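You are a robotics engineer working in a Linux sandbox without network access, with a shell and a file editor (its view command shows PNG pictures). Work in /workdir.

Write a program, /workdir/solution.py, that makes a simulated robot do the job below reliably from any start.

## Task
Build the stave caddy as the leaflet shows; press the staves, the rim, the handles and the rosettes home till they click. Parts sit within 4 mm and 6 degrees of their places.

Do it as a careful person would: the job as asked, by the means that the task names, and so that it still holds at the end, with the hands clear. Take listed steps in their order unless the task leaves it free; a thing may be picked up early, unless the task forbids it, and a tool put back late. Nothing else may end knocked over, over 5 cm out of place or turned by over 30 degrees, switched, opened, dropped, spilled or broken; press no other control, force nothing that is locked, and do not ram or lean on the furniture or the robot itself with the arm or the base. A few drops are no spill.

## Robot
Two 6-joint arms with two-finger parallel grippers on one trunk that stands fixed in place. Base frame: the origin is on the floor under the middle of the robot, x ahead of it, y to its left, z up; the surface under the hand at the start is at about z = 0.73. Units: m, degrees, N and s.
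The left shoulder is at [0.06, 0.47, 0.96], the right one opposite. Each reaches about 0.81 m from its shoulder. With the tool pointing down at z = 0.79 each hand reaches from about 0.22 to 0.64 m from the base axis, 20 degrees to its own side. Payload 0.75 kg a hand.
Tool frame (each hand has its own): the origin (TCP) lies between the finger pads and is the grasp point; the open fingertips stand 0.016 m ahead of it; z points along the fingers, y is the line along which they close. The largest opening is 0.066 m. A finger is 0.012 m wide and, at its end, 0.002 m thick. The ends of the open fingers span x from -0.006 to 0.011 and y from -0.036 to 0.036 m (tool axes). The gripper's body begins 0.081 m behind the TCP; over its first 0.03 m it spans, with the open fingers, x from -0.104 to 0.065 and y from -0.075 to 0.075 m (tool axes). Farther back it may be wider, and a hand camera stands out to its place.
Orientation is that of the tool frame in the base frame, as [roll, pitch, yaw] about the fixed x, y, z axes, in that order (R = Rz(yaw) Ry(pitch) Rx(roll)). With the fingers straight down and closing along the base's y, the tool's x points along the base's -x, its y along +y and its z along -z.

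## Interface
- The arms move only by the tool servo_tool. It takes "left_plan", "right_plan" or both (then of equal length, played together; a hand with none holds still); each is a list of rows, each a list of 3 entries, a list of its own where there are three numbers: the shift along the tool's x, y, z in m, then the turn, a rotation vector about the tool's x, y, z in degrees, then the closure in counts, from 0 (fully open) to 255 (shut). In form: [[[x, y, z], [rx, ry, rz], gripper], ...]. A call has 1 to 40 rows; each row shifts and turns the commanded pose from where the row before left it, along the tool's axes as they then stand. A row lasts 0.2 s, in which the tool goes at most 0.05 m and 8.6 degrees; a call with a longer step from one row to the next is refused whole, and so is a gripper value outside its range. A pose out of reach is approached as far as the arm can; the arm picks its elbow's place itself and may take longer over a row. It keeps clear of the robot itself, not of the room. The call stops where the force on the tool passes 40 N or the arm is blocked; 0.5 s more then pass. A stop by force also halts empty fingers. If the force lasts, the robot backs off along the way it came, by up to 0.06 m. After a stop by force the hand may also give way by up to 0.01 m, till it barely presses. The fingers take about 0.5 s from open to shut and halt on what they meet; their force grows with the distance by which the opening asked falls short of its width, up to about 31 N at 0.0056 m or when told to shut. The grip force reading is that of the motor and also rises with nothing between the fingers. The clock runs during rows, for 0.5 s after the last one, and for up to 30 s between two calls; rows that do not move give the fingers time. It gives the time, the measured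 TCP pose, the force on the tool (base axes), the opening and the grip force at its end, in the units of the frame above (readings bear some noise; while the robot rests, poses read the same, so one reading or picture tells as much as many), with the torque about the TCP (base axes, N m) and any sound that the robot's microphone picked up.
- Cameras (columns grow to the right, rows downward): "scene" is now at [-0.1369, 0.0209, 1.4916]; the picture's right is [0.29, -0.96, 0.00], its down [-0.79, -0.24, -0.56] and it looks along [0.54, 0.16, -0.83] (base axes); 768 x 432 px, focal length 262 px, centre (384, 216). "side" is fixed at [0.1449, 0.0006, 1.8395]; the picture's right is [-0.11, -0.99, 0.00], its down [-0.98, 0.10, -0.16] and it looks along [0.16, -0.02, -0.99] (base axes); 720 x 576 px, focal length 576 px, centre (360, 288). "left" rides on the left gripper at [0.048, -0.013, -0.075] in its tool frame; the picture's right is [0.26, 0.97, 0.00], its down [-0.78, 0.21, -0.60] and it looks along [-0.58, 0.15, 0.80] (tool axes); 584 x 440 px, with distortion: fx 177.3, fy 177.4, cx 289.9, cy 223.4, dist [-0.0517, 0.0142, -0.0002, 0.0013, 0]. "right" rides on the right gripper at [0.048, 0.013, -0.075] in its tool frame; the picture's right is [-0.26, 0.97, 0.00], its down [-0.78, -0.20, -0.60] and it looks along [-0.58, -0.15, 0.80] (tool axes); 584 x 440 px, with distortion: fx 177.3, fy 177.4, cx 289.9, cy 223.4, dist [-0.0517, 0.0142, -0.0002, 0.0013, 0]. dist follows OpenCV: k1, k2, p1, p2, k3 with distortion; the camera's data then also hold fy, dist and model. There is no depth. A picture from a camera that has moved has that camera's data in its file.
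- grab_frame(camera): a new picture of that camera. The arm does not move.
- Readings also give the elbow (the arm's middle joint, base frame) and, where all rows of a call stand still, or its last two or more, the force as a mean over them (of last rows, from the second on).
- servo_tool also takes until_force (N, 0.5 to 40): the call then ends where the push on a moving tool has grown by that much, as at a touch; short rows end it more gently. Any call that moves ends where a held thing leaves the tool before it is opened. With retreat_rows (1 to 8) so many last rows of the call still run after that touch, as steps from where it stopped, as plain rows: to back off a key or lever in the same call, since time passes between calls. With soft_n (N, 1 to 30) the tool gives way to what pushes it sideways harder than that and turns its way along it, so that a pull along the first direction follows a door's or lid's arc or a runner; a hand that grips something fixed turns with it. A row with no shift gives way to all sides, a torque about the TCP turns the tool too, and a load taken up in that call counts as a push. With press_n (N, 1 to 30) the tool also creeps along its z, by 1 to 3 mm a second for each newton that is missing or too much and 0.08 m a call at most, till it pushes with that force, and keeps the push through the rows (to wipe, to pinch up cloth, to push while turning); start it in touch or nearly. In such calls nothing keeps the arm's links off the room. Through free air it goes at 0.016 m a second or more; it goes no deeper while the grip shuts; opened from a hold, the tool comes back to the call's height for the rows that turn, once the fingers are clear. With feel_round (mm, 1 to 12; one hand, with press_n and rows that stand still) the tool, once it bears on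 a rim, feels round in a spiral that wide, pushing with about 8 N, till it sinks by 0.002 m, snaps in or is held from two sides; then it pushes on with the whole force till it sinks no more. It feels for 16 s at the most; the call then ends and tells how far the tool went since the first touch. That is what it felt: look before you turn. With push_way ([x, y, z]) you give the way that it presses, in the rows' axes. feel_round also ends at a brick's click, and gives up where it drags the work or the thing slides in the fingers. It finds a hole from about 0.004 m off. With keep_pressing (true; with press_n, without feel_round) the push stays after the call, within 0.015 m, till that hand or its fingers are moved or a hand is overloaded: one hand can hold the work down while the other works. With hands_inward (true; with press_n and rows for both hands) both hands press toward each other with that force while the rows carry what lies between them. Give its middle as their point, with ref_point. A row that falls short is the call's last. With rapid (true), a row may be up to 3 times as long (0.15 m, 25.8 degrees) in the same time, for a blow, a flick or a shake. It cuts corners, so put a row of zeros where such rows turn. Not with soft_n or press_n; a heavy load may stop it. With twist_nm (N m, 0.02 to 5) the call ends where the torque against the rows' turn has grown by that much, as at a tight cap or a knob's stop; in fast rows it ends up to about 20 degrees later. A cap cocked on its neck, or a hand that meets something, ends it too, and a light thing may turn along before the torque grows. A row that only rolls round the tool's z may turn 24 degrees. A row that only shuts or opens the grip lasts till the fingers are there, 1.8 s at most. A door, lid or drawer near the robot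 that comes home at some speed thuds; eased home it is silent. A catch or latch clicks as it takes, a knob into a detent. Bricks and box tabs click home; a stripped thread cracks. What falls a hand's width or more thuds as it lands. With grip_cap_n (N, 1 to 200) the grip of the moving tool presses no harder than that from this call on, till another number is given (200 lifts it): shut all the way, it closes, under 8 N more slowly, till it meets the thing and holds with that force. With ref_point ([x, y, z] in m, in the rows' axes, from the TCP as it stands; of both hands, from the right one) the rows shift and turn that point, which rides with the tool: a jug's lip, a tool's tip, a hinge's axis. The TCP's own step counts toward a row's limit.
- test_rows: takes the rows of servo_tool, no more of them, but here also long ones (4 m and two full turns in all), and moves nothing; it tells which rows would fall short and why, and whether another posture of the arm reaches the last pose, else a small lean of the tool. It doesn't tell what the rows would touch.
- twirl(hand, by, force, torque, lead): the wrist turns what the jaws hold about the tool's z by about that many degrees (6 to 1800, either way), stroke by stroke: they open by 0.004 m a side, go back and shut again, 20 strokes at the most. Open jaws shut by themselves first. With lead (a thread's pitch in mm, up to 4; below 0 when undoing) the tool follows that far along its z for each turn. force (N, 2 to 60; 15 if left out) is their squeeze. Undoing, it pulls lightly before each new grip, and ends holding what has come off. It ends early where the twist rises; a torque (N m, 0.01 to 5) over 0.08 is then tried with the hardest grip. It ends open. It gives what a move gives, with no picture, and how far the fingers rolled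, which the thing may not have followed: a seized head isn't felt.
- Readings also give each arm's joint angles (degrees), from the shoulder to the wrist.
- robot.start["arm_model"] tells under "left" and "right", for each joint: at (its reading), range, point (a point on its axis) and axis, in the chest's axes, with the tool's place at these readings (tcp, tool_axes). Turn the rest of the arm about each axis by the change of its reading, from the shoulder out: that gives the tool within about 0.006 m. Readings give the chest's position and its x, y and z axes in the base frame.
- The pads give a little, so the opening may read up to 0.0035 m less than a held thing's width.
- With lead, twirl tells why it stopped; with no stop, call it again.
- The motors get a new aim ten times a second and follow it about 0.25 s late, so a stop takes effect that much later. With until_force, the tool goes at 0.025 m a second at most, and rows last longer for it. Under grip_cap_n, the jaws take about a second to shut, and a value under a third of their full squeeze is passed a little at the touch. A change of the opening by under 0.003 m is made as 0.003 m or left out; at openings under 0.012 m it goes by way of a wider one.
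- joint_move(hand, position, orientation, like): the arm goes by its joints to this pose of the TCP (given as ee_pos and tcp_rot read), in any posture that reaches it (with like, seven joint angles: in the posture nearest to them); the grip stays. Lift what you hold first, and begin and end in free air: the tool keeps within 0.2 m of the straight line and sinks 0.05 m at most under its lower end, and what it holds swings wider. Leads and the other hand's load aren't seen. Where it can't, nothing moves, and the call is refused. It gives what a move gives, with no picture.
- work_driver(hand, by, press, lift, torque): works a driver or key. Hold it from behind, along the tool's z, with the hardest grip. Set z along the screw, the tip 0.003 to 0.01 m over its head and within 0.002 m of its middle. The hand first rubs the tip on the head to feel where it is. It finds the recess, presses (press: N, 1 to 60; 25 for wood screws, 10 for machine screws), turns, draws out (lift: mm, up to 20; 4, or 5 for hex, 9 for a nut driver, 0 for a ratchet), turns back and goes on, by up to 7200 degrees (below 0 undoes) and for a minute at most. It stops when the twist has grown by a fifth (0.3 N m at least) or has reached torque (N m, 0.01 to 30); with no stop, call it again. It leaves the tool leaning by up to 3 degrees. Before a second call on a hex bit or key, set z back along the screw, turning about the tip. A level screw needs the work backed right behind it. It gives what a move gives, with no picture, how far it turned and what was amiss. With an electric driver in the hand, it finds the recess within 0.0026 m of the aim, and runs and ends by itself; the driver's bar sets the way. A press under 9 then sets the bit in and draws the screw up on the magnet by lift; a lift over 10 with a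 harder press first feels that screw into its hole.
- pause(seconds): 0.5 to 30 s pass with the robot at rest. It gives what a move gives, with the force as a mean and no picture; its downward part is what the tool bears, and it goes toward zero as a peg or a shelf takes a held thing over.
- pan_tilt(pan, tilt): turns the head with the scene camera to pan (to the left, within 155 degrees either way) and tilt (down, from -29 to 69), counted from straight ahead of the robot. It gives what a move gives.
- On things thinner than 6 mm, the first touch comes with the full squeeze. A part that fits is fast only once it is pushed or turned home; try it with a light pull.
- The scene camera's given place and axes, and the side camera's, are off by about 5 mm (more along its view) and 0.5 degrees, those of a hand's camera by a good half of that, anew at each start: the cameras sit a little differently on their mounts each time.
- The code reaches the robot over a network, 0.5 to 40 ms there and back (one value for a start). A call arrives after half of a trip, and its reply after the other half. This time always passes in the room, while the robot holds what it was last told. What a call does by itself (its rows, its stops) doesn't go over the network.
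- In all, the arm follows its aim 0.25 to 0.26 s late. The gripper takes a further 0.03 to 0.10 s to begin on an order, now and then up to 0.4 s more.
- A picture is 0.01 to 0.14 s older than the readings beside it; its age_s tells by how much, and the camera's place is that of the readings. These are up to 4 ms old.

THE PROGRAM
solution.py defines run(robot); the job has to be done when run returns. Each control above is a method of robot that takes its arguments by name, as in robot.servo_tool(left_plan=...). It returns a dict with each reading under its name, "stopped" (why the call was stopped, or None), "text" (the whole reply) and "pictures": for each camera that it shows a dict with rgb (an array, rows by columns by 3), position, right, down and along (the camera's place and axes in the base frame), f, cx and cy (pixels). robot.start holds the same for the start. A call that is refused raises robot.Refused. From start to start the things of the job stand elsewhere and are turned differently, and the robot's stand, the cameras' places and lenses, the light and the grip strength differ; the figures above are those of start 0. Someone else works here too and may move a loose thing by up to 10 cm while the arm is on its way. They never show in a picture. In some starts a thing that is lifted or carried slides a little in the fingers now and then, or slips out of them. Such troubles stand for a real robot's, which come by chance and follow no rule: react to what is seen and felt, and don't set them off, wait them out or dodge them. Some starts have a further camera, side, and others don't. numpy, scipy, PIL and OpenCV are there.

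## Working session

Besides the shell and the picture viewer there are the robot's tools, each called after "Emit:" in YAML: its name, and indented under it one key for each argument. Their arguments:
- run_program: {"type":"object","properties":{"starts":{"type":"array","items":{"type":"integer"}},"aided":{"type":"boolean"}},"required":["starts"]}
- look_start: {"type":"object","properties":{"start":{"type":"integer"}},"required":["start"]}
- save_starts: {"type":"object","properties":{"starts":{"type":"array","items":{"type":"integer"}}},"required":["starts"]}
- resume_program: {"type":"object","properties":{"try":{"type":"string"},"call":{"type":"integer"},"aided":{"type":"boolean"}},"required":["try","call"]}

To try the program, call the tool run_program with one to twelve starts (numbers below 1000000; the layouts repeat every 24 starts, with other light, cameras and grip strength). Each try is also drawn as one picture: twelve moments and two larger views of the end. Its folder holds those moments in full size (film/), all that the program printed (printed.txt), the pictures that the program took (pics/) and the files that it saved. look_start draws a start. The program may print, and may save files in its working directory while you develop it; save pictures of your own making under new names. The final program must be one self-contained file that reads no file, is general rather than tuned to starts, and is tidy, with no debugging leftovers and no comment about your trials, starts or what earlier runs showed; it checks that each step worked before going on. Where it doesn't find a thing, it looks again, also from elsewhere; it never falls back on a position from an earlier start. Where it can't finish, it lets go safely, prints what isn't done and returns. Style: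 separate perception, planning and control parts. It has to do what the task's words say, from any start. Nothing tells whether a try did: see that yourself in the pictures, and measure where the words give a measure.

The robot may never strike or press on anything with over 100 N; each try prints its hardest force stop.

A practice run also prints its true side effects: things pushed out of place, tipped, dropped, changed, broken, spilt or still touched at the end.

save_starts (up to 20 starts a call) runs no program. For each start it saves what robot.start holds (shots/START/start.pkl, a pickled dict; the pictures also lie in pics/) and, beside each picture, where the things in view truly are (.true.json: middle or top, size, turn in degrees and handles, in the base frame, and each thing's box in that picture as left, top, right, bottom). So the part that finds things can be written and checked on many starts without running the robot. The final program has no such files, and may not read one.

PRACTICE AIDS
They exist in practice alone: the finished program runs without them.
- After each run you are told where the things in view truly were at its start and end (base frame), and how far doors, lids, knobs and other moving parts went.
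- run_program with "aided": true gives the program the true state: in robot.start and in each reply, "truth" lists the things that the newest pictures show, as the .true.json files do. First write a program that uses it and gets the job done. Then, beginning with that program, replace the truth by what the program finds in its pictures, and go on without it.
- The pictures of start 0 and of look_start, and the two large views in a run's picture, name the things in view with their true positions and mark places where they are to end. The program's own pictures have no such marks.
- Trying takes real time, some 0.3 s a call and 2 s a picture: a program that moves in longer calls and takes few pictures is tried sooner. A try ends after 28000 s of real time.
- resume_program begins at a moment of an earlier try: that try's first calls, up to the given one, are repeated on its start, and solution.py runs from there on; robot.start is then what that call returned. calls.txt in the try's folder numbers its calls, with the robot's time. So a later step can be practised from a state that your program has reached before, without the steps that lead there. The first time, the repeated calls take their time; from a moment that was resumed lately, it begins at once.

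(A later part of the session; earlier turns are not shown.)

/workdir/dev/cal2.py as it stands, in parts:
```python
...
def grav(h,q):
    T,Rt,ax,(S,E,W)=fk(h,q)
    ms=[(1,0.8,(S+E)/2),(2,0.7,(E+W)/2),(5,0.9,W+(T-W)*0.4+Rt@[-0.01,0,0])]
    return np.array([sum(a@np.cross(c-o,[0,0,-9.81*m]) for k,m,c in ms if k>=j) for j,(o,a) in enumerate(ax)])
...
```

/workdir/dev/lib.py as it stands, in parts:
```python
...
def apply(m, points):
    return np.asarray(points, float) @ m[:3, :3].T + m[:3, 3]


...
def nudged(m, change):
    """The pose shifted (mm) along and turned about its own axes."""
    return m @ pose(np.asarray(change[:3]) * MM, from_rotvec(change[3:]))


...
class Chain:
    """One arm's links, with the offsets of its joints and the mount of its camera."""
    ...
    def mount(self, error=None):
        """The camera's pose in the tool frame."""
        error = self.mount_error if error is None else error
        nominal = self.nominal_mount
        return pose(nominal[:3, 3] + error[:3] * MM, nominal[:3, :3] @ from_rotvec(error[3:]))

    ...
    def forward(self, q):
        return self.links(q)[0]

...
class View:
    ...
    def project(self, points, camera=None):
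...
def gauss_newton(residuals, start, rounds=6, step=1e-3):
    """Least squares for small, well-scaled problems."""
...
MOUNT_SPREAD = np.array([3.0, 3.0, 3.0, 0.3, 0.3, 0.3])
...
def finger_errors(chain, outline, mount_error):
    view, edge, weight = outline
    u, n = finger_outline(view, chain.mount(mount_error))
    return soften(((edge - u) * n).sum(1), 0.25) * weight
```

```bash
cd /workdir/dev && cat > cal4.py <<'E'
from lib import *
import pickle,sys
from cal2 import grav
np.set_printoptions(suppress=True,linewidth=220,precision=2)
data=pickle.load(open('cal3.pkl','rb'))
for (run,h),(obs,out,e0,B) in data.items():
    ch=Chain(h)
    # single-view poses relative to base
    G=[grav(h,v.joints) for v,_,_ in obs]
    dirs=[np.sign(obs[i][0].joints-obs[i-1][0].joints) for i in range(len(obs))]
    print(run,h)
    for name in ('off','grav','dir','ecc','all'):
        def q_of(x,i):
            q=obs[i][0].joints; dq=x[:6].copy()
            if name in('grav','all'): dq+=x[16:22]*(G[i]-np.mean(G,0))
            if name in('dir','all'): dq+=x[22:28]*dirs[i]
            if name in('ecc','all'): dq+=x[28:34]*np.sin(np.radians(q))+x[34:40]*np.cos(np.radians(q))
            return q+dq
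        def cam(x,i): return ch.forward(q_of(x,i))@ch.mount(x[6:12])
        def base(x): return nudged(B,[*x[12:15],0,0,x[15]])
        def res(x):
            r=[(v.project(apply(base(x),H),cam(x,i))-uv).ravel()/0.5 for i,(v,H,uv) in enumerate(obs)]
            return np.concatenate(r+[finger_errors(ch,out,x[6:12])*2,x[:6]/4,x[6:12]/MOUNT_SPREAD,x[12:16]/[.5,.5,.5,.5],x[16:]/2])
        x=np.zeros(40); x[6:12]=e0
        x=gauss_newton(res,x,8)
        E=[]
        for i,(v,H,uv) in enumerate(obs):
            c=cam(x,i); X=apply(base(x),H)
            d=gauss_newton(lambda d:(v.project(apply(nudged(base(x),d),H),c)-uv).ravel(),np.zeros(6)); E.append(d)
        print('  ',name,'rms',np.sqrt(np.mean(np.square(E),0)),'off',x[:6],'dm',x[6:12]-e0,'B',x[12:16], x[16:22] if name=='grav' else x[22:28] if name=='dir' else x[28:] if name=='ecc' else '')
E
python3 cal4.py
```

```text
004_start0 right
   off rms [0.15 0.2  0.34 0.29 0.31 0.1 ] off [-1.1  -0.22 -0.28  4.58 -0.54  3.06] dm [-0.02 -0.18 -0.13  0.07  0.09 -0.  ] B [ 2.15  4.48 -1.31  0.49] 
   grav rms [0.17 0.23 0.48 0.35 0.29 0.1 ] off [-1.09 -0.66  0.3   4.56 -0.58  3.14] dm [ 0.04 -0.16 -0.06  0.01  0.09  0.01] B [ 1.17  2.41 -0.43  0.4 ] [-0.    0.1  -0.16  0.46 -0.38 -1.3 ]
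   dir rms [0.15 0.22 0.33 0.36 0.3  0.1 ] off [-1.1  -0.31 -0.17  4.57 -0.5   3.  ] dm [-0.03 -0.19 -0.15  0.09  0.09 -0.  ] B [ 1.82  3.75 -1.11  0.57] [ 0.01  0.02  0.06 -0.    0.09  0.01]
   ecc rms [0.17 0.23 0.5  0.47 0.23 0.1 ] off [-0.59 -2.    0.98  4.89 -0.43  3.02] dm [-0.02 -0.21 -0.13  0.08  0.11  0.  ] B [ 0.46  0.87 -0.11  0.5 ] [-0.23  1.15 -0.36 -0.1  -0.04 -0.02 -0.63  0.53 -0.11 -0.31 -0.14  0.02]
   all rms [0.13 0.18 0.37 0.4  0.26 0.1 ] off [-1.4  -1.94  0.71  5.35 -0.38  3.1 ] dm [ 0.02 -0.2  -0.08  0.04  0.11  0.01] B [0.32 0.58 0.01 0.45] 
004_start0 left
   off rms [0.27 0.22 0.36 0.38 0.15 0.06] off [-1.86 -0.17  0.3   2.61  3.06 -1.  ] dm [ 0.03  0.07 -0.02 -0.01 -0.04 -0.  ] B [-0.54  0.42 -0.09  1.62] 
   grav rms [0.26 0.22 0.28 0.39 0.15 0.05] off [-1.86 -0.01  0.05  2.6   3.13 -1.  ] dm [ 0.02  0.09 -0.03  0.01 -0.05  0.  ] B [-0.05 -0.23 -0.4   1.6 ] [-0.   -0.01 -0.05 -0.03  0.19  1.87]
   dir rms [0.27 0.22 0.33 0.38 0.16 0.06] off [-1.86 -0.14  0.24  2.6   3.08 -1.08] dm [ 0.03  0.1  -0.03 -0.   -0.06 -0.  ] B [-0.47  0.35 -0.07  1.52] [ 0.   -0.    0.03  0.02  0.04  0.01]
   ecc rms [0.19 0.2  0.27 0.42 0.14 0.08] off [ 1.9  -0.11  0.34  4.85  2.95 -1.11] dm [-0.03  0.05 -0.07  0.04 -0.02  0.01] B [-0.14 -0.1  -0.32  1.61] [-2.96  0.13 -0.17  0.35  0.16  0.01 -2.41 -0.01 -0.21 -2.19 -0.03  0.02]
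   all rms [0.16 0.18 0.26 0.4  0.15 0.1 ] off [ 1.03  1.24 -0.01  4.45  2.72 -1.21] dm [ 0.06  0.06  0.03 -0.04 -0.04 -0.01] B [-0.16 -0.05 -0.25  1.51] 
004_start14 right
   off rms [0.14 0.19 0.28 0.23 0.34 0.07] off [ 0.98  0.05 -0.22 -0.32 -2.05 -0.42] dm [-0.04 -0.04 -0.1   0.06  0.01 -0.01] B [ 1.67  4.05 -0.98  1.01] 
   grav rms [0.16 0.21 0.26 0.26 0.33 0.07] off [ 0.99 -0.16  0.04 -0.33 -2.03 -0.41] dm [-0.   -0.01 -0.04  0.01  0.   -0.  ] B [ 1.25  2.97 -0.58  1.  ] [ 0.    0.03 -0.08  0.47 -0.3  -1.33]
   dir rms [0.15 0.2  0.32 0.28 0.35 0.07] off [ 0.99 -0.04 -0.11 -0.35 -2.01 -0.5 ] dm [-0.02 -0.05 -0.07  0.04  0.02 -0.01] B [ 1.42  3.36 -0.71  1.12] [0.   0.02 0.08 0.   0.13 0.03]
   ecc rms [0.14 0.16 0.26 0.38 0.29 0.08] off [ 0.6  -0.81  0.6   0.68 -1.38 -0.33] dm [-0.03 -0.07 -0.08  0.06  0.03 -0.01] B [ 0.42  0.77 -0.08  1.12] [ 0.51  0.31 -0.   -0.18 -0.61 -0.01 -0.06  0.1   0.13 -1.   -0.51 -0.24]
   all rms [0.14 0.15 0.28 0.31 0.3  0.08] off [ 1.15 -1.17  0.72  1.03 -1.43 -0.36] dm [ 0.02 -0.05 -0.01 -0.    0.03  0.  ] B [0.26 0.36 0.05 1.08] 
004_start14 left
   off rms [0.14 0.16 0.33 0.43 0.56 0.12] off [-0.79 -0.25 -0.26  1.1   2.34  2.65] dm [-0.05  0.05 -0.09  0.07 -0.01  0.01] B [-0.83  0.78  0.41  0.67] 
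   grav rms [0.12 0.15 0.26 0.44 0.55 0.12] off [-0.78 -0.07 -0.53  1.08  2.48  2.7 ] dm [-0.01  0.04 -0.03  0.02 -0.02  0.  ] B [-0.41  0.33  0.    0.69] [ 0.   -0.03  0.02  0.4   0.22 -0.22]
   dir rms [0.15 0.15 0.28 0.45 0.56 0.12] off [-0.79 -0.18 -0.36  1.1   2.38  2.61] dm [-0.05  0.05 -0.09  0.07 -0.02  0.01] B [-0.68  0.63  0.27  0.62] [ 0.   -0.02  0.    0.    0.01 -0.01]
   ecc rms [0.13 0.14 0.22 0.45 0.51 0.11] off [ 1.39 -0.85 -0.44  2.14  2.24  2.58] dm [-0.06  0.04 -0.09  0.07 -0.01  0.01] B [-0.18  0.08  0.01  0.73] [-1.77  0.41 -0.24 -0.16  0.22  0.   -1.29  0.78 -0.1  -1.02  0.26  0.17]
   all rms [0.12 0.14 0.22 0.4  0.51 0.11] off [ 0.92 -0.91 -0.31  1.93  1.99  2.67] dm [ 0.01  0.04 -0.01 -0.   -0.02 -0.  ] B [-0.17  0.06 -0.07  0.78] 
004_start2 right
   off rms [0.18 0.14 0.17 0.16 0.14 0.06] off [ 0.07 -0.26  0.26  0.99 -1.47 -1.  ] dm [ 0.04 -0.18 -0.06  0.02  0.11  0.  ] B [-1.48  2.36 -0.61 -0.02] 
   grav rms [0.19 0.17 0.27 0.16 0.16 0.06] off [ 0.08 -0.6   0.73  0.97 -1.56 -0.99] dm [ 0.06 -0.15 -0.01 -0.02  0.1   0.01] B [-0.63  1.01 -0.02 -0.02] [ 0.    0.06 -0.04  0.26 -0.18  0.08]
   dir rms [0.18 0.14 0.19 0.15 0.15 0.06] off [ 0.08 -0.31  0.35  0.97 -1.51 -1.01] dm [ 0.04 -0.2  -0.05  0.02  0.12  0.  ] B [-1.33  2.14 -0.57  0.03] [-0.    0.01  0.01 -0.01  0.02  0.02]
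   ecc rms [0.17 0.15 0.24 0.19 0.18 0.06] off [ 0.48  0.49  0.18  0.54 -0.77 -1.08] dm [ 0.05 -0.19 -0.03  0.    0.12  0.  ] B [-0.32  0.52  0.06 -0.02] [-0.33 -0.51  0.62 -0.27 -0.6   0.04 -0.23 -1.09  0.24  0.43 -0.52  0.15]
   all rms [0.15 0.12 0.21 0.18 0.19 0.06] off [ 0.36 -0.8  -0.01  0.17 -0.45 -1.09] dm [ 0.03 -0.2  -0.05  0.02  0.12 -0.  ] B [-0.21  0.35  0.16  0.04] 
004_start2 left
   off rms [0.15 0.16 0.33 0.22 0.18 0.04] off [ 0.57  0.15 -0.4  -2.63  1.8   1.99] dm [-0.09  0.03 -0.1   0.1   0.    0.01] B [-3.05 -0.46  0.96 -0.09] 
   grav rms [0.16 0.17 0.24 0.2  0.19 0.04] off [ 0.56  0.5  -0.88 -2.62  1.95  2.03] dm [-0.05  0.04 -0.07  0.06 -0.01  0.  ] B [-1.61 -0.24  0.17 -0.04] [-0.   -0.07  0.05  0.24  0.21  0.21]
   dir rms [0.14 0.15 0.36 0.25 0.2  0.04] off [ 0.58  0.16 -0.39 -2.66  1.76  2.  ] dm [-0.08  0.02 -0.1   0.09  0.01  0.01] B [-2.89 -0.43  0.92 -0.1 ] [-0.01  0.01  0.01  0.01  0.01  0.01]
   ecc rms [0.18 0.12 0.35 0.22 0.26 0.07] off [-0.13  0.63 -1.37 -1.67  2.08  2.02] dm [-0.06  0.01 -0.07  0.07  0.01  0.01] B [-0.58 -0.09  0.09 -0.  ] [ 0.19 -0.33  0.31 -0.45 -0.1   0.01  0.91  0.23 -0.05 -0.95 -0.14  0.07]
   all rms [0.15 0.1  0.29 0.23 0.3  0.06] off [ 0.64  0.38 -1.27 -1.92  1.94  2.  ] dm [-0.01  0.   -0.01  0.01 -0.   -0.  ] B [-0.37 -0.06 -0.15  0.01] 
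```

```bash
cd /workdir/dev; ls -la . src; cat build.sh; cat src/00_head.py src/10_robot.py
```

```text
.:
total 1356
drwxr-xr-x 3 agent agent   4096 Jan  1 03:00 .
drwxr-xr-x 8 agent agent   4096 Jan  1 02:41 ..
-rw-r--r-- 1 agent agent    980 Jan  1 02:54 an2.py
-rw-r--r-- 1 agent agent   1227 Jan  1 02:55 an3.py
-rwxr-xr-x 1 agent agent    178 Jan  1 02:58 build.sh
-rw-r--r-- 1 agent agent 606069 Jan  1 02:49 cal1.pkl
-rw-r--r-- 1 agent agent   1457 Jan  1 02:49 cal1.py
-rw-r--r-- 1 agent agent   2483 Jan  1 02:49 cal2.py
-rw-r--r-- 1 agent agent 682742 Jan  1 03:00 cal3.pkl
-rw-r--r-- 1 agent agent   1803 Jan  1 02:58 cal3.py
-rw-r--r-- 1 agent agent   1636 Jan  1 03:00 cal4.py
-rw-r--r-- 1 agent agent   5918 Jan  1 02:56 fing.pkl
-rw-r--r-- 1 agent agent   1491 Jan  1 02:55 fing.py
-rw-r--r-- 1 agent agent   5193 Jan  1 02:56 fing2.py
-rw-r--r-- 1 agent agent   3308 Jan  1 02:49 geo.py
-rw-r--r-- 1 agent agent  14378 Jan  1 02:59 lib.py
-rw-r--r-- 1 agent agent   1097 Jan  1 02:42 mont.py
drwxr-xr-x 2 agent agent   4096 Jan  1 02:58 src
-rw-r--r-- 1 agent agent    501 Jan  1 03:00 t1.py
-rw-r--r-- 1 agent agent   1880 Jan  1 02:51 x2.py
-rw-r--r-- 1 agent agent   1920 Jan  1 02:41 x_base.py

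src:
total 24
drwxr-xr-x 2 agent agent 4096 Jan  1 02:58 .
drwxr-xr-x 3 agent agent 4096 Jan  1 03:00 ..
-rw-r--r-- 1 agent agent 2850 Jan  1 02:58 00_head.py
-rw-r--r-- 1 agent agent 3791 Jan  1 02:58 10_robot.py
-rw-r--r-- 1 agent agent 7737 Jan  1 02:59 20_view.py
#!/bin/bash
# usage: build.sh [extra files...]  -> dev/lib.py (library) and solution.py (library + extras)
cd /workdir/dev
cat src/*.py > lib.py
cat lib.py "$@" > ../solution.py
"""Builds the stave caddy: pad, ten staves, four bands, rim, two handles and two rosettes.

Sections: geometry, kit and robot data, perception, control, planning, the job.
Lengths are in metres, angles in degrees, poses are 4 x 4 matrices in the base frame.
"""
import itertools

import cv2
import numpy as np
from scipy import ndimage
from scipy.optimize import least_squares
from scipy.spatial.transform import Rotation

MM = 0.001
UP = np.array([0.0, 0.0, 1.0])


class Trouble(Exception):
    """A step has not worked out."""


# ======================================================================================
# Geometry
# ======================================================================================

def spin(axis, angle):
    """Rotation matrix about the x (0), y (1) or z (2) axis."""
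    c, s = np.cos(np.radians(angle)), np.sin(np.radians(angle))
    i, j = (axis + 1) % 3, (axis + 2) % 3
    m = np.eye(3)
    m[i, i], m[i, j], m[j, i], m[j, j] = c, -s, s, c
    return m


def from_rotvec(vector):
    return cv2.Rodrigues(np.radians(np.asarray(vector, float)))[0]


def to_rotvec(matrix):
    return Rotation.from_matrix(matrix).as_rotvec(degrees=True)


def pose(position=(0, 0, 0), rotation=np.eye(3)):
    m = np.eye(4)
    m[:3, :3], m[:3, 3] = rotation, position
    return m


def flat_pose(x, y, z, yaw):
    return pose((x, y, z), spin(2, yaw))


def inverse(m):
    return pose(-m[:3, :3].T @ m[:3, 3], m[:3, :3].T)


def apply(m, points):
    return np.asarray(points, float) @ m[:3, :3].T + m[:3, 3]


def shifted(m, shift):
    return pose(m[:3, 3] + shift, m[:3, :3])


def nudged(m, change):
    """The pose shifted (mm) along and turned about its own axes."""
    return m @ pose(np.asarray(change[:3]) * MM, from_rotvec(change[3:]))


def blend(a, b, share):
    turn = from_rotvec(share * to_rotvec(a[:3, :3].T @ b[:3, :3]))
    return pose(a[:3, 3] + share * (b[:3, 3] - a[:3, 3]), a[:3, :3] @ turn)


def gap(a, b):
    """Distance and angle between two poses."""
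    return np.linalg.norm(a[:3, 3] - b[:3, 3]), np.linalg.norm(to_rotvec(a[:3, :3].T @ b[:3, :3]))


def unit(v):
    v = np.asarray(v, float)
    return v / np.maximum(np.linalg.norm(v, axis=-1, keepdims=True), 1e-12)


def bearing(v):
    return np.degrees(np.arctan2(v[1], v[0]))


def heading(angle):
    return spin(2, angle)[:, 0]


def yaw_of(m):
    return bearing(m[:3, 0])


def tilt_of(m):
    return np.degrees(np.arccos(np.clip(m[2, 2], -1, 1)))


def wrap(angle, period=360.0):
    return (angle + period / 2) % period - period / 2


def hand_down(yaw, lean=0.0, lean_to=None):
    """Tool rotation with the camera facing along yaw and the fingers leaning towards lean_to."""
    across = heading((yaw if lean_to is None else lean_to) - 90)
    return from_rotvec(lean * across) @ spin(2, yaw) @ np.diag([-1.0, 1.0, -1.0])


# ======================================================================================
# Kinematics
# ======================================================================================

UPPER_ARM, FOREARM, HAND = np.array([0.06, 0.0, 0.3]), 0.3, 0.1995
FLANGE = np.array([[0.0, 0.0, 1.0], [0.0, 1.0, 0.0], [-1.0, 0.0, 0.0]])
JOINT_LOW = np.array([-150.0, -60.0, 30.0, -80.0, 8.0, -168.0])
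JOINT_HIGH = np.array([150.0, 67.0, 160.0, 80.0, 120.0, 168.0])


class Chain:
    """One arm's links, with the offsets of its joints and the mount of its camera."""

    def __init__(self, name):
        self.side = 1.0 if name == "right" else -1.0
        self.shoulder = np.array([0.06, -0.47 * self.side, 0.96])
        place = np.array([0.0483, 0.0128 * self.side, -0.0742])
        along = unit([-0.5768, -0.1528 * self.side, 0.8025])
        right = unit(np.cross(UP, along)) * -1.0
        self.nominal_mount = pose(place, np.column_stack([right, np.cross(along, right), along]))
        self.offsets = np.zeros(6)
        self.mount_error = np.zeros(6)

    def mount(self, error=None):
        """The camera's pose in the tool frame."""
        error = self.mount_error if error is None else error
        nominal = self.nominal_mount
        return pose(nominal[:3, 3] + error[:3] * MM, nominal[:3, :3] @ from_rotvec(error[3:]))

    def links(self, q):
        """Tool pose, and a point and the direction of each joint's axis."""
        s = self.side
        waist = spin(2, s * q[0])
        elbow = self.shoulder + waist @ spin(1, q[1]) @ UPPER_ARM
        fore = waist @ spin(1, q[1] + q[2] - 90)
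        wrist = elbow + FOREARM * fore[:, 0]
        rolled = fore @ spin(0, s * q[3])
        hand = rolled @ spin(1, q[4]) @ spin(0, s * q[5])
        points = np.array([self.shoulder, self.shoulder, elbow, elbow, wrist, wrist])
        axes = np.array([s * UP, waist[:, 1], waist[:, 1], s * fore[:, 0], rolled[:, 1], s * hand[:, 0]])
        return pose(wrist + HAND * hand[:, 0], hand @ FLANGE), points, axes

    def forward(self, q):
        return self.links(q)[0]

    def levers(self, q, point):
        """Speed of a point that rides with the tool, per radian of each joint (6 x 3)."""
        _, points, axes = self.links(q)
        return np.cross(axes, point - points)

    def solve(self, tool):
        """Joint angles for a tool pose, elbow up; beyond its reach the arm is stretched."""
        s = self.side
        w = tool[:3, 3] - HAND * tool[:3, 2] - self.shoulder
        upper = np.linalg.norm(UPPER_ARM)
        crank = np.degrees(np.arctan2(UPPER_ARM[0], UPPER_ARM[2]))
        span = np.clip(np.linalg.norm(w), 0.05, upper + FOREARM - 1e-5)
        lift = np.degrees(np.arccos((upper ** 2 + span ** 2 - FOREARM ** 2) / (2 * upper * span)))
        bend = np.degrees(np.arccos((span ** 2 - upper ** 2 - FOREARM ** 2) / (2 * upper * FOREARM)))
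        q1 = np.degrees(np.arctan2(np.hypot(w[0], w[1]), w[2])) - lift - crank
        q2 = bend + crank
        m = (spin(2, bearing(w)) @ spin(1, q1 + q2 - 90)).T @ tool[:3, :3] @ FLANGE.T
        wrist = np.degrees([s * np.arctan2(m[1, 0], -m[2, 0]), np.arccos(np.clip(m[0, 0], -1, 1)),
                            s * np.arctan2(m[0, 1], m[0, 2])])
        return np.array([s * bearing(w), q1, q2, *wrist])

    def true_pose(self, q):
        """Where the tool truly is when the motors read q."""
        return self.forward(q + self.offsets)

    def joints_for(self, tool):
        """What the motors read when the tool truly is at this pose."""
        return self.solve(tool) - self.offsets

    def margin(self, tool):
        """Degrees between a pose and the nearest end of a joint's useful range."""
        q = self.joints_for(tool)
        return min((q - JOINT_LOW).min(), (JOINT_HIGH - q).min())
```

```bash
cd /workdir/dev; cat src/20_view.py; cat geo.py; cat mont.py; cat x2.py
```

```text
# ======================================================================================
# Perception: pictures
# ======================================================================================

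class View:
    """A picture with its lens and the pose of its camera."""

    def __init__(self, picture, camera=None, joints=None, width=None):
        self.rgb = np.asarray(picture["rgb"], np.float32)
        self.focal = np.array([picture["f"], picture.get("fy", picture["f"])], float)
        self.centre = np.array([picture["cx"], picture["cy"]], float)
        self.dist = np.array(picture.get("dist", np.zeros(5)), float)
        if camera is None:
            axes = np.column_stack([picture["right"], picture["down"], picture["along"]])
            camera = pose(picture["position"], Rotation.from_matrix(axes).as_matrix())
        self.camera, self.joints, self.width = camera, joints, width
        self.free = np.ones(self.rgb.shape[:2], np.float32)
        self.cache = {}

    @property
    def eye(self):
        return self.camera[:3, 3]

    def project(self, points, camera=None):
        camera = self.camera if camera is None else camera
        p = (np.asarray(points) - camera[:3, 3]) @ camera[:3, :3]
        depth = np.maximum(p[..., 2], 1e-4)
        x, y = p[..., 0] / depth, p[..., 1] / depth
        k1, k2, p1, p2, _ = self.dist
        r2 = np.minimum(x * x + y * y, 6.0)
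        k = 1 + k1 * r2 + k2 * r2 * r2
        u = x * k + 2 * p1 * x * y + p2 * (r2 + 2 * x * x)
        v = y * k + p1 * (r2 + 2 * y * y) + 2 * p2 * x * y
        return np.stack([u, v], -1) * self.focal + self.centre

    def rays(self, pixels):
        matrix = np.array([[self.focal[0], 0, self.centre[0]], [0, self.focal[1], self.centre[1]], [0, 0, 1]])
        pixels = np.asarray(pixels, float)
        flat = cv2.undistortPoints(pixels.reshape(-1, 1, 2), matrix, self.dist)[:, 0]
        rays = unit(np.column_stack([flat, np.ones(len(flat))])) @ self.camera[:3, :3].T
        return rays.reshape(pixels.shape[:-1] + (3,))

    def on_level(self, pixels, z):
        """The points at height z that these pixels show."""
        rays = self.rays(pixels)
        return self.eye + rays * ((z - self.eye[2]) / np.minimum(rays[..., 2], -1e-3))[..., None]

    def read(self, pixels, image=None):
        """Values of the picture, or of another layer of it, between the pixels; zero outside."""
        pixels = np.asarray(pixels)
        count = pixels.size // 2
        flat = np.zeros((-(-count // 1024) * 1024, 2), np.float32)
        flat[:count] = np.clip(pixels.reshape(-1, 2), -1e4, 1e4)
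        image = self.rgb if image is None else image
        values = cv2.remap(image, flat.reshape(-1, 1024, 2), None, cv2.INTER_LINEAR)
        return values.reshape((-1,) + image.shape[2:])[:count].reshape(pixels.shape[:-1] + image.shape[2:])

    def shows(self, points):
        """Which points lie in the picture and clear of the fingers."""
        return self.read(self.project(points), self.free) > 0.99


def gauss_newton(residuals, start, rounds=6, step=1e-3):
    """Least squares for small, well-scaled problems."""
    x = np.array(start, float)
    for _ in range(rounds):
        r = residuals(x)
        jacobian = np.column_stack([(residuals(x + step * e) - r) / step for e in np.eye(len(x))])
        change = np.linalg.lstsq(jacobian, -r, rcond=None)[0]
        x += change
        if np.abs(change).max() < 2e-3:
            break
    return x


def soften(errors, scale):
    """Errors in units of scale, with the large ones made to count little."""
    e = errors / scale
    return np.sign(e) * 2 * np.sqrt(np.log1p(e * e / 4))


# ======================================================================================
# Perception: the hand's own fingers
# ======================================================================================

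# Outline edges of the finger on the tool's +y side, from its inner face (mm), the side on
# which the background lies, and the number of points to check on each.
FINGER_EDGES = [((9.36, 5.30, 9.38), (16.54, 20.48, -26.12), 1, 12),
                ((2.68, 0.08, 16.89), (-2.10, 0.08, 16.43), -1, 5),
                ((-5.12, 0.93, 7.83), (-23.49, 6.00, -43.57), -1, 14)]
FINGER_HULLS = [[(7.5, 0, 18), (7.5, 3, 18), (-6, 0, 18), (-6, 3, 18), (18, 23, -28), (18, 4, -28),
                 (-30, 6, -58), (-30, 30, -58)],
                [(19, 4, -28), (19, 24, -28), (25, 6, -37), (25, 28, -37), (27, 6, -48), (27, 30, -48),
                 (-30, 6, -58), (-30, 45, -58), (25, 6, -68), (25, 45, -68)]]
MOUNT_SPREAD = np.array([3.0, 3.0, 3.0, 0.3, 0.3, 0.3])


def finger_outline(view, mount, shifts=np.zeros(3)):
    """Pixels on the outline of both fingers, and the normals that point to the background."""
    pixels, normals = [], []
    for side in (-1, 1):
        for a, b, outward, count in FINGER_EDGES:
            points = (np.linspace(a, b, count) * MM + [0, view.width / 2, 0]) * [1, side, 1]
            u = view.project(points - shifts[..., None, :], mount)
            t = unit(np.gradient(u, axis=-2))
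            pixels.append(u)
            normals.append(t[..., ::-1] * [1, -1] * outward * side)
    return np.concatenate(pixels, -2), np.concatenate(normals, -2)


def mask_fingers(view, mount):
    """Marks what the fingers and the gripper's body hide."""
    for side, hull in itertools.product((-1, 1), FINGER_HULLS):
        corners = (np.array(hull) * MM + [0, view.width / 2, 0]) * [1, side, 1]
        outline = cv2.convexHull(np.round(view.project(corners, mount)).astype(np.int32))
        cv2.fillConvexPoly(view.free, outline, 0)
    view.free[345:] = 0
    view.free = cv2.erode(view.free, np.ones((3, 3), np.uint8))


def sight_fingers(chain, views):
    """The mount error that the open fingers show, and their measured outline."""
    view = views[0]
    light = np.mean([v.rgb.max(2) for v in views], axis=0)
    shifts = np.array(list(itertools.product(range(-11, 12), repeat=3)), float)
    u, n = finger_outline(view, chain.nominal_mount, shifts * MM)
    outside = np.minimum(view.read(u + 1.5 * n, light), view.read(u + 5 * n, light))
    scores = np.clip(outside - view.read(u - 1.5 * n, light), -60, 90).sum(1)
    fits = []
    for _ in range(4):
        best = shifts[scores.argmax()]
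        scores[np.linalg.norm(shifts - best, axis=1) < 4] = -np.inf
        error = np.r_[best, 0, 0, 0]
        for reach in (2.5, 1.5, 1.0):
            outline = trace_fingers(view, chain.mount(error), light, reach)
            error = gauss_newton(lambda e: np.r_[finger_errors(chain, outline, e), e / MOUNT_SPREAD], error, 3)
        close = np.abs(finger_errors(chain, outline, error)) < 1.5
        fits.append((outline[2][close].sum(), error, outline))
    return max(fits, key=lambda f: f[0])[1:]


def trace_fingers(view, mount, light, reach):
    """The dark-to-light edges next to the expected outline, and a weight for each."""
    u, n = finger_outline(view, mount)
    steps = np.arange(-reach - 2, reach + 2.01, 0.25)
    profiles = view.read(u[:, None] + n[:, None] * steps[:, None], light)
    first = (profiles[:, 12:-4] - profiles[:, 4:-12]).argmax(1)
    windows = np.array([p[k:k + 17] for p, k in zip(profiles, first)])
    low, high = windows[:, :2].mean(1), windows[:, -2:].mean(1)
    share = np.clip((high[:, None] - windows) / np.maximum(high - low, 1)[:, None], 0, 1)
    edge = u + n * (steps[first] + 0.25 * (share.sum(1) - 0.5))[:, None]
    return view, edge, np.clip((high - low - 25) / 40, 0, 1)


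def finger_errors(chain, outline, mount_error):
    view, edge, weight = outline
    u, n = finger_outline(view, chain.mount(mount_error))
    return soften(((edge - u) * n).sum(1), 0.25) * weight

import numpy as np, cv2, pickle, json, glob
def camRt(p):
    R=np.array([p['right'],p['down'],p['along']],float)
    U,_,Vt=np.linalg.svd(R); R=U@Vt
    return R,np.array(p['position'],float)
def KD(p):
    K=np.array([[p['f'],0,p['cx']],[0,p.get('fy',p['f']),p['cy']],[0,0,1.]])
    return K,np.array(p.get('dist',np.zeros(5)),float)
def proj(p,X,Rt=None):
    R,c=Rt or camRt(p); K,D=KD(p)
    Y=(np.asarray(X,float)-c)@R.T
    z=np.maximum(Y[...,2],1e-6); x=Y[...,0]/z; y=Y[...,1]/z
    r2=np.minimum(x*x+y*y,6); k=1+D[0]*r2+D[1]*r2*r2
    xd=x*k+2*D[2]*x*y+D[3]*(r2+2*x*x); yd=y*k+D[2]*(r2+2*y*y)+2*D[3]*x*y
    return np.stack([K[0,0]*xd+K[0,2],K[1,1]*yd+K[1,2]],-1)
def top(p,z,x0,x1,y0,y1,res,Rt=None):
    xs=np.arange(x1,x0,-res); ys=np.arange(y1,y0,-res)
    X=np.stack(np.broadcast_arrays(xs[:,None],ys[None,:],z),-1)
    uv=proj(p,X,Rt).astype(np.float32)
    return cv2.remap(p['rgb'],uv[...,0],uv[...,1],cv2.INTER_CUBIC)
def start(s): return pickle.load(open(f'/workdir/shots/{s}/start.pkl','rb'))
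def truth(s):
    d={}
    for f in glob.glob(f'/workdir/shots/{s}/pics/*.true.json'):
        for t in json.load(open(f))['things']: d[(t['name'],tuple(t['centre']))]=t
    return list(d.values())
from scipy.spatial.transform import Rotation as Rot
from scipy.optimize import least_squares
HOLES=np.array([(x,y,0) for x in(-36,0,36) for y in(-38,38)]+[(x,y,0) for x in(-54,54) for y in(-18,18)])/1000
def Rz(a): return Rot.from_euler('z',a,degrees=True).as_matrix()
def blobs(rgb):
    g=rgb.astype(np.float32).mean(2)
    bg=cv2.morphologyEx(g,cv2.MORPH_CLOSE,cv2.getStructuringElement(cv2.MORPH_ELLIPSE,(25,25)))
    r=g/np.maximum(bg,1)
    n,lab,st,cen=cv2.connectedComponentsWithStats(((r<0.65)&(bg>70)).astype(np.uint8))
    out=[]
    for i in range(1,n):
        if not 6<st[i,4]<500: continue
        x,y,w,h,_=st[i]
        if x<3 or y<3 or x+w>rgb.shape[1]-3 or y+h>rgb.shape[0]-3: continue
        m=(lab[y-2:y+h+2,x-2:x+w+2]==i).astype(np.uint8)
        W=np.clip((0.85-r[y-2:y+h+2,x-2:x+w+2])/0.4,0,1)*cv2.dilate(m,np.ones((3,3)))
        M=cv2.moments(W)
        C=np.array([[M['mu20'],M['mu11']],[M['mu11'],M['mu02']]])/M['m00']
        if M['m00']/(4*np.pi*np.sqrt(max(np.linalg.det(C),1e-9)))<0.8: continue
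        out.append((x-2+M['m10']/M['m00'],y-2+M['m01']/M['m00'],M['m00']))
    return np.array(out).reshape(-1,3)
def pnp(p,X,uv,Rt=None):
    R0,c0=Rt or camRt(p)
    def mk(v): return R0@Rot.from_rotvec(v[:3]).as_matrix().T, c0+v[3:]
    s=least_squares(lambda v:(proj(p,X,mk(v))-uv).ravel(),np.zeros(6),loss='soft_l1',f_scale=0.5)
    return mk(s.x),np.sqrt(np.mean(s.fun**2))
def match(p,X,B,tol=3.5):
    u=proj(p,X); best=(0,)
    for i in range(len(u)):
        for b in B:
            d=b[:2]-u[i]
            if np.hypot(*d)>45: continue
            D=np.linalg.norm(u[:,None]+d-B[None,:,:2],axis=2).min(1)
            sc=np.exp(-D**2/2/tol**2).sum()
            if sc>best[0]: best=(sc,d)
    if best[0]<3: return None
    D=np.linalg.norm(u[:,None]+best[1]-B[None,:,:2],axis=2); ok=D.min(1)<7
    if ok.sum()<4: return None
    Rt,e=pnp(p,X[ok],B[D.argmin(1)[ok],:2])
    D=np.linalg.norm(proj(p,X,Rt)[:,None]-B[None,:,:2],axis=2); ok=D.min(1)<2.5
    if ok.sum()<6: return None
    uv=B[D.argmin(1)[ok],:2]
    Rt,e=pnp(p,X[ok],uv,Rt)
    return Rt,e,ok,uv
import sys, cv2, numpy as np, os
def mont(files, out, cols=3, scale=1.0, crop=None):
    ims=[]
    for f in files:
        im=cv2.imread(f) if isinstance(f,str) else f
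        if crop: im=im[crop[1]:crop[3],crop[0]:crop[2]]
        im=cv2.resize(im,None,fx=scale,fy=scale,interpolation=cv2.INTER_CUBIC if scale>1 else cv2.INTER_AREA)
        if isinstance(f,str): cv2.putText(im,os.path.basename(f)[:-4],(4,14),0,0.5,(0,255,255),1)
        ims.append(im)
    H=max(i.shape[0] for i in ims); W=max(i.shape[1] for i in ims)
    ims=[cv2.copyMakeBorder(i,0,H-i.shape[0]+2,0,W-i.shape[1]+2,0) for i in ims]
    while len(ims)%cols: ims.append(np.zeros_like(ims[0]))
    cv2.imwrite(out,np.vstack([np.hstack(ims[i:i+cols]) for i in range(0,len(ims),cols)]))
if __name__=='__main__':
    import argparse
    a=argparse.ArgumentParser(); a.add_argument('files',nargs='+'); a.add_argument('-o',default='/workdir/v/a.png'); a.add_argument('-c',type=int,default=3); a.add_argument('-s',type=float,default=1); a.add_argument('--crop',type=int,nargs=4)
    a=a.parse_args(); mont(a.files,a.o,a.c,a.s,a.crop)
import numpy as np, cv2, pickle, time, os
from scipy.spatial.transform import Rotation as Rot
SH={'left':np.array([0.06,0.47,0.96]),'right':np.array([0.06,-0.47,0.96])}
def rpy2R(r): return Rot.from_euler('xyz', r, degrees=True).as_matrix()
def down(yaw=0, pitch=0, roll=0):
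    return Rot.from_euler('z', yaw, degrees=True).as_matrix() @ Rot.from_euler('y', -pitch, degrees=True).as_matrix() @ Rot.from_euler('x', roll, degrees=True).as_matrix() @ np.diag([-1., 1, -1])
class X:
    def __init__(s, robot):
        s.r = robot; s.last = robot.start; s.g = {'left': 0, 'right': 0}; s.log = []; s.pics=[]
        s.cmd={h:s.pose(h) for h in s.g}
    def pose(s, h): return np.array(s.last[h+'_ee_pos']), rpy2R(s.last[h+'_tcp_rot'])
    def rec(s,h,tag):
        s.log.append((tag,h,s.cmd[h],{k:v for k,v in s.last.items() if k not in('truth','pictures')}))
    def go(s, h, p1, R1=None, g=None, step=0.04, tag='', hold=0, **kw):
        p0, R0 = s.cmd[h]; p1=np.array(p1,float)
        if R1 is None: R1 = R0
        if g is not None: s.g[h] = g
        rv = Rot.from_matrix(R0.T @ R1).as_rotvec()
        n = int(max(1, np.ceil(np.linalg.norm(p1-p0)/step), np.ceil(np.degrees(np.linalg.norm(rv))/8)))
        rows = []; R = R0
        for i in range(n):
            rows.append([list(map(float, R.T @ (p1-p0)/n)), list(map(float, np.degrees(rv)/n)), s.g[h]])
            R = R @ Rot.from_rotvec(rv/n).as_matrix()
        rows+=[[[0,0,0],[0,0,0],s.g[h]]]*hold
        s.last = s.r.servo_tool(**{h+'_plan': rows}, **kw)
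        s.cmd[h]=(p1,R1); s.rec(h,tag)
        return s.last
    def pause(s,h,t,tag='pause'):
        s.last=s.r.pause(seconds=t); s.rec(h,tag)
    def pic(s, cam, tag=''):
        r = s.r.grab_frame(camera=cam)
        s.pics.append((tag, cam, r, s.last))
        return r
    def save(s, name='log.pkl'):
        pickle.dump((s.log,s.pics), open(name, 'wb'))
```

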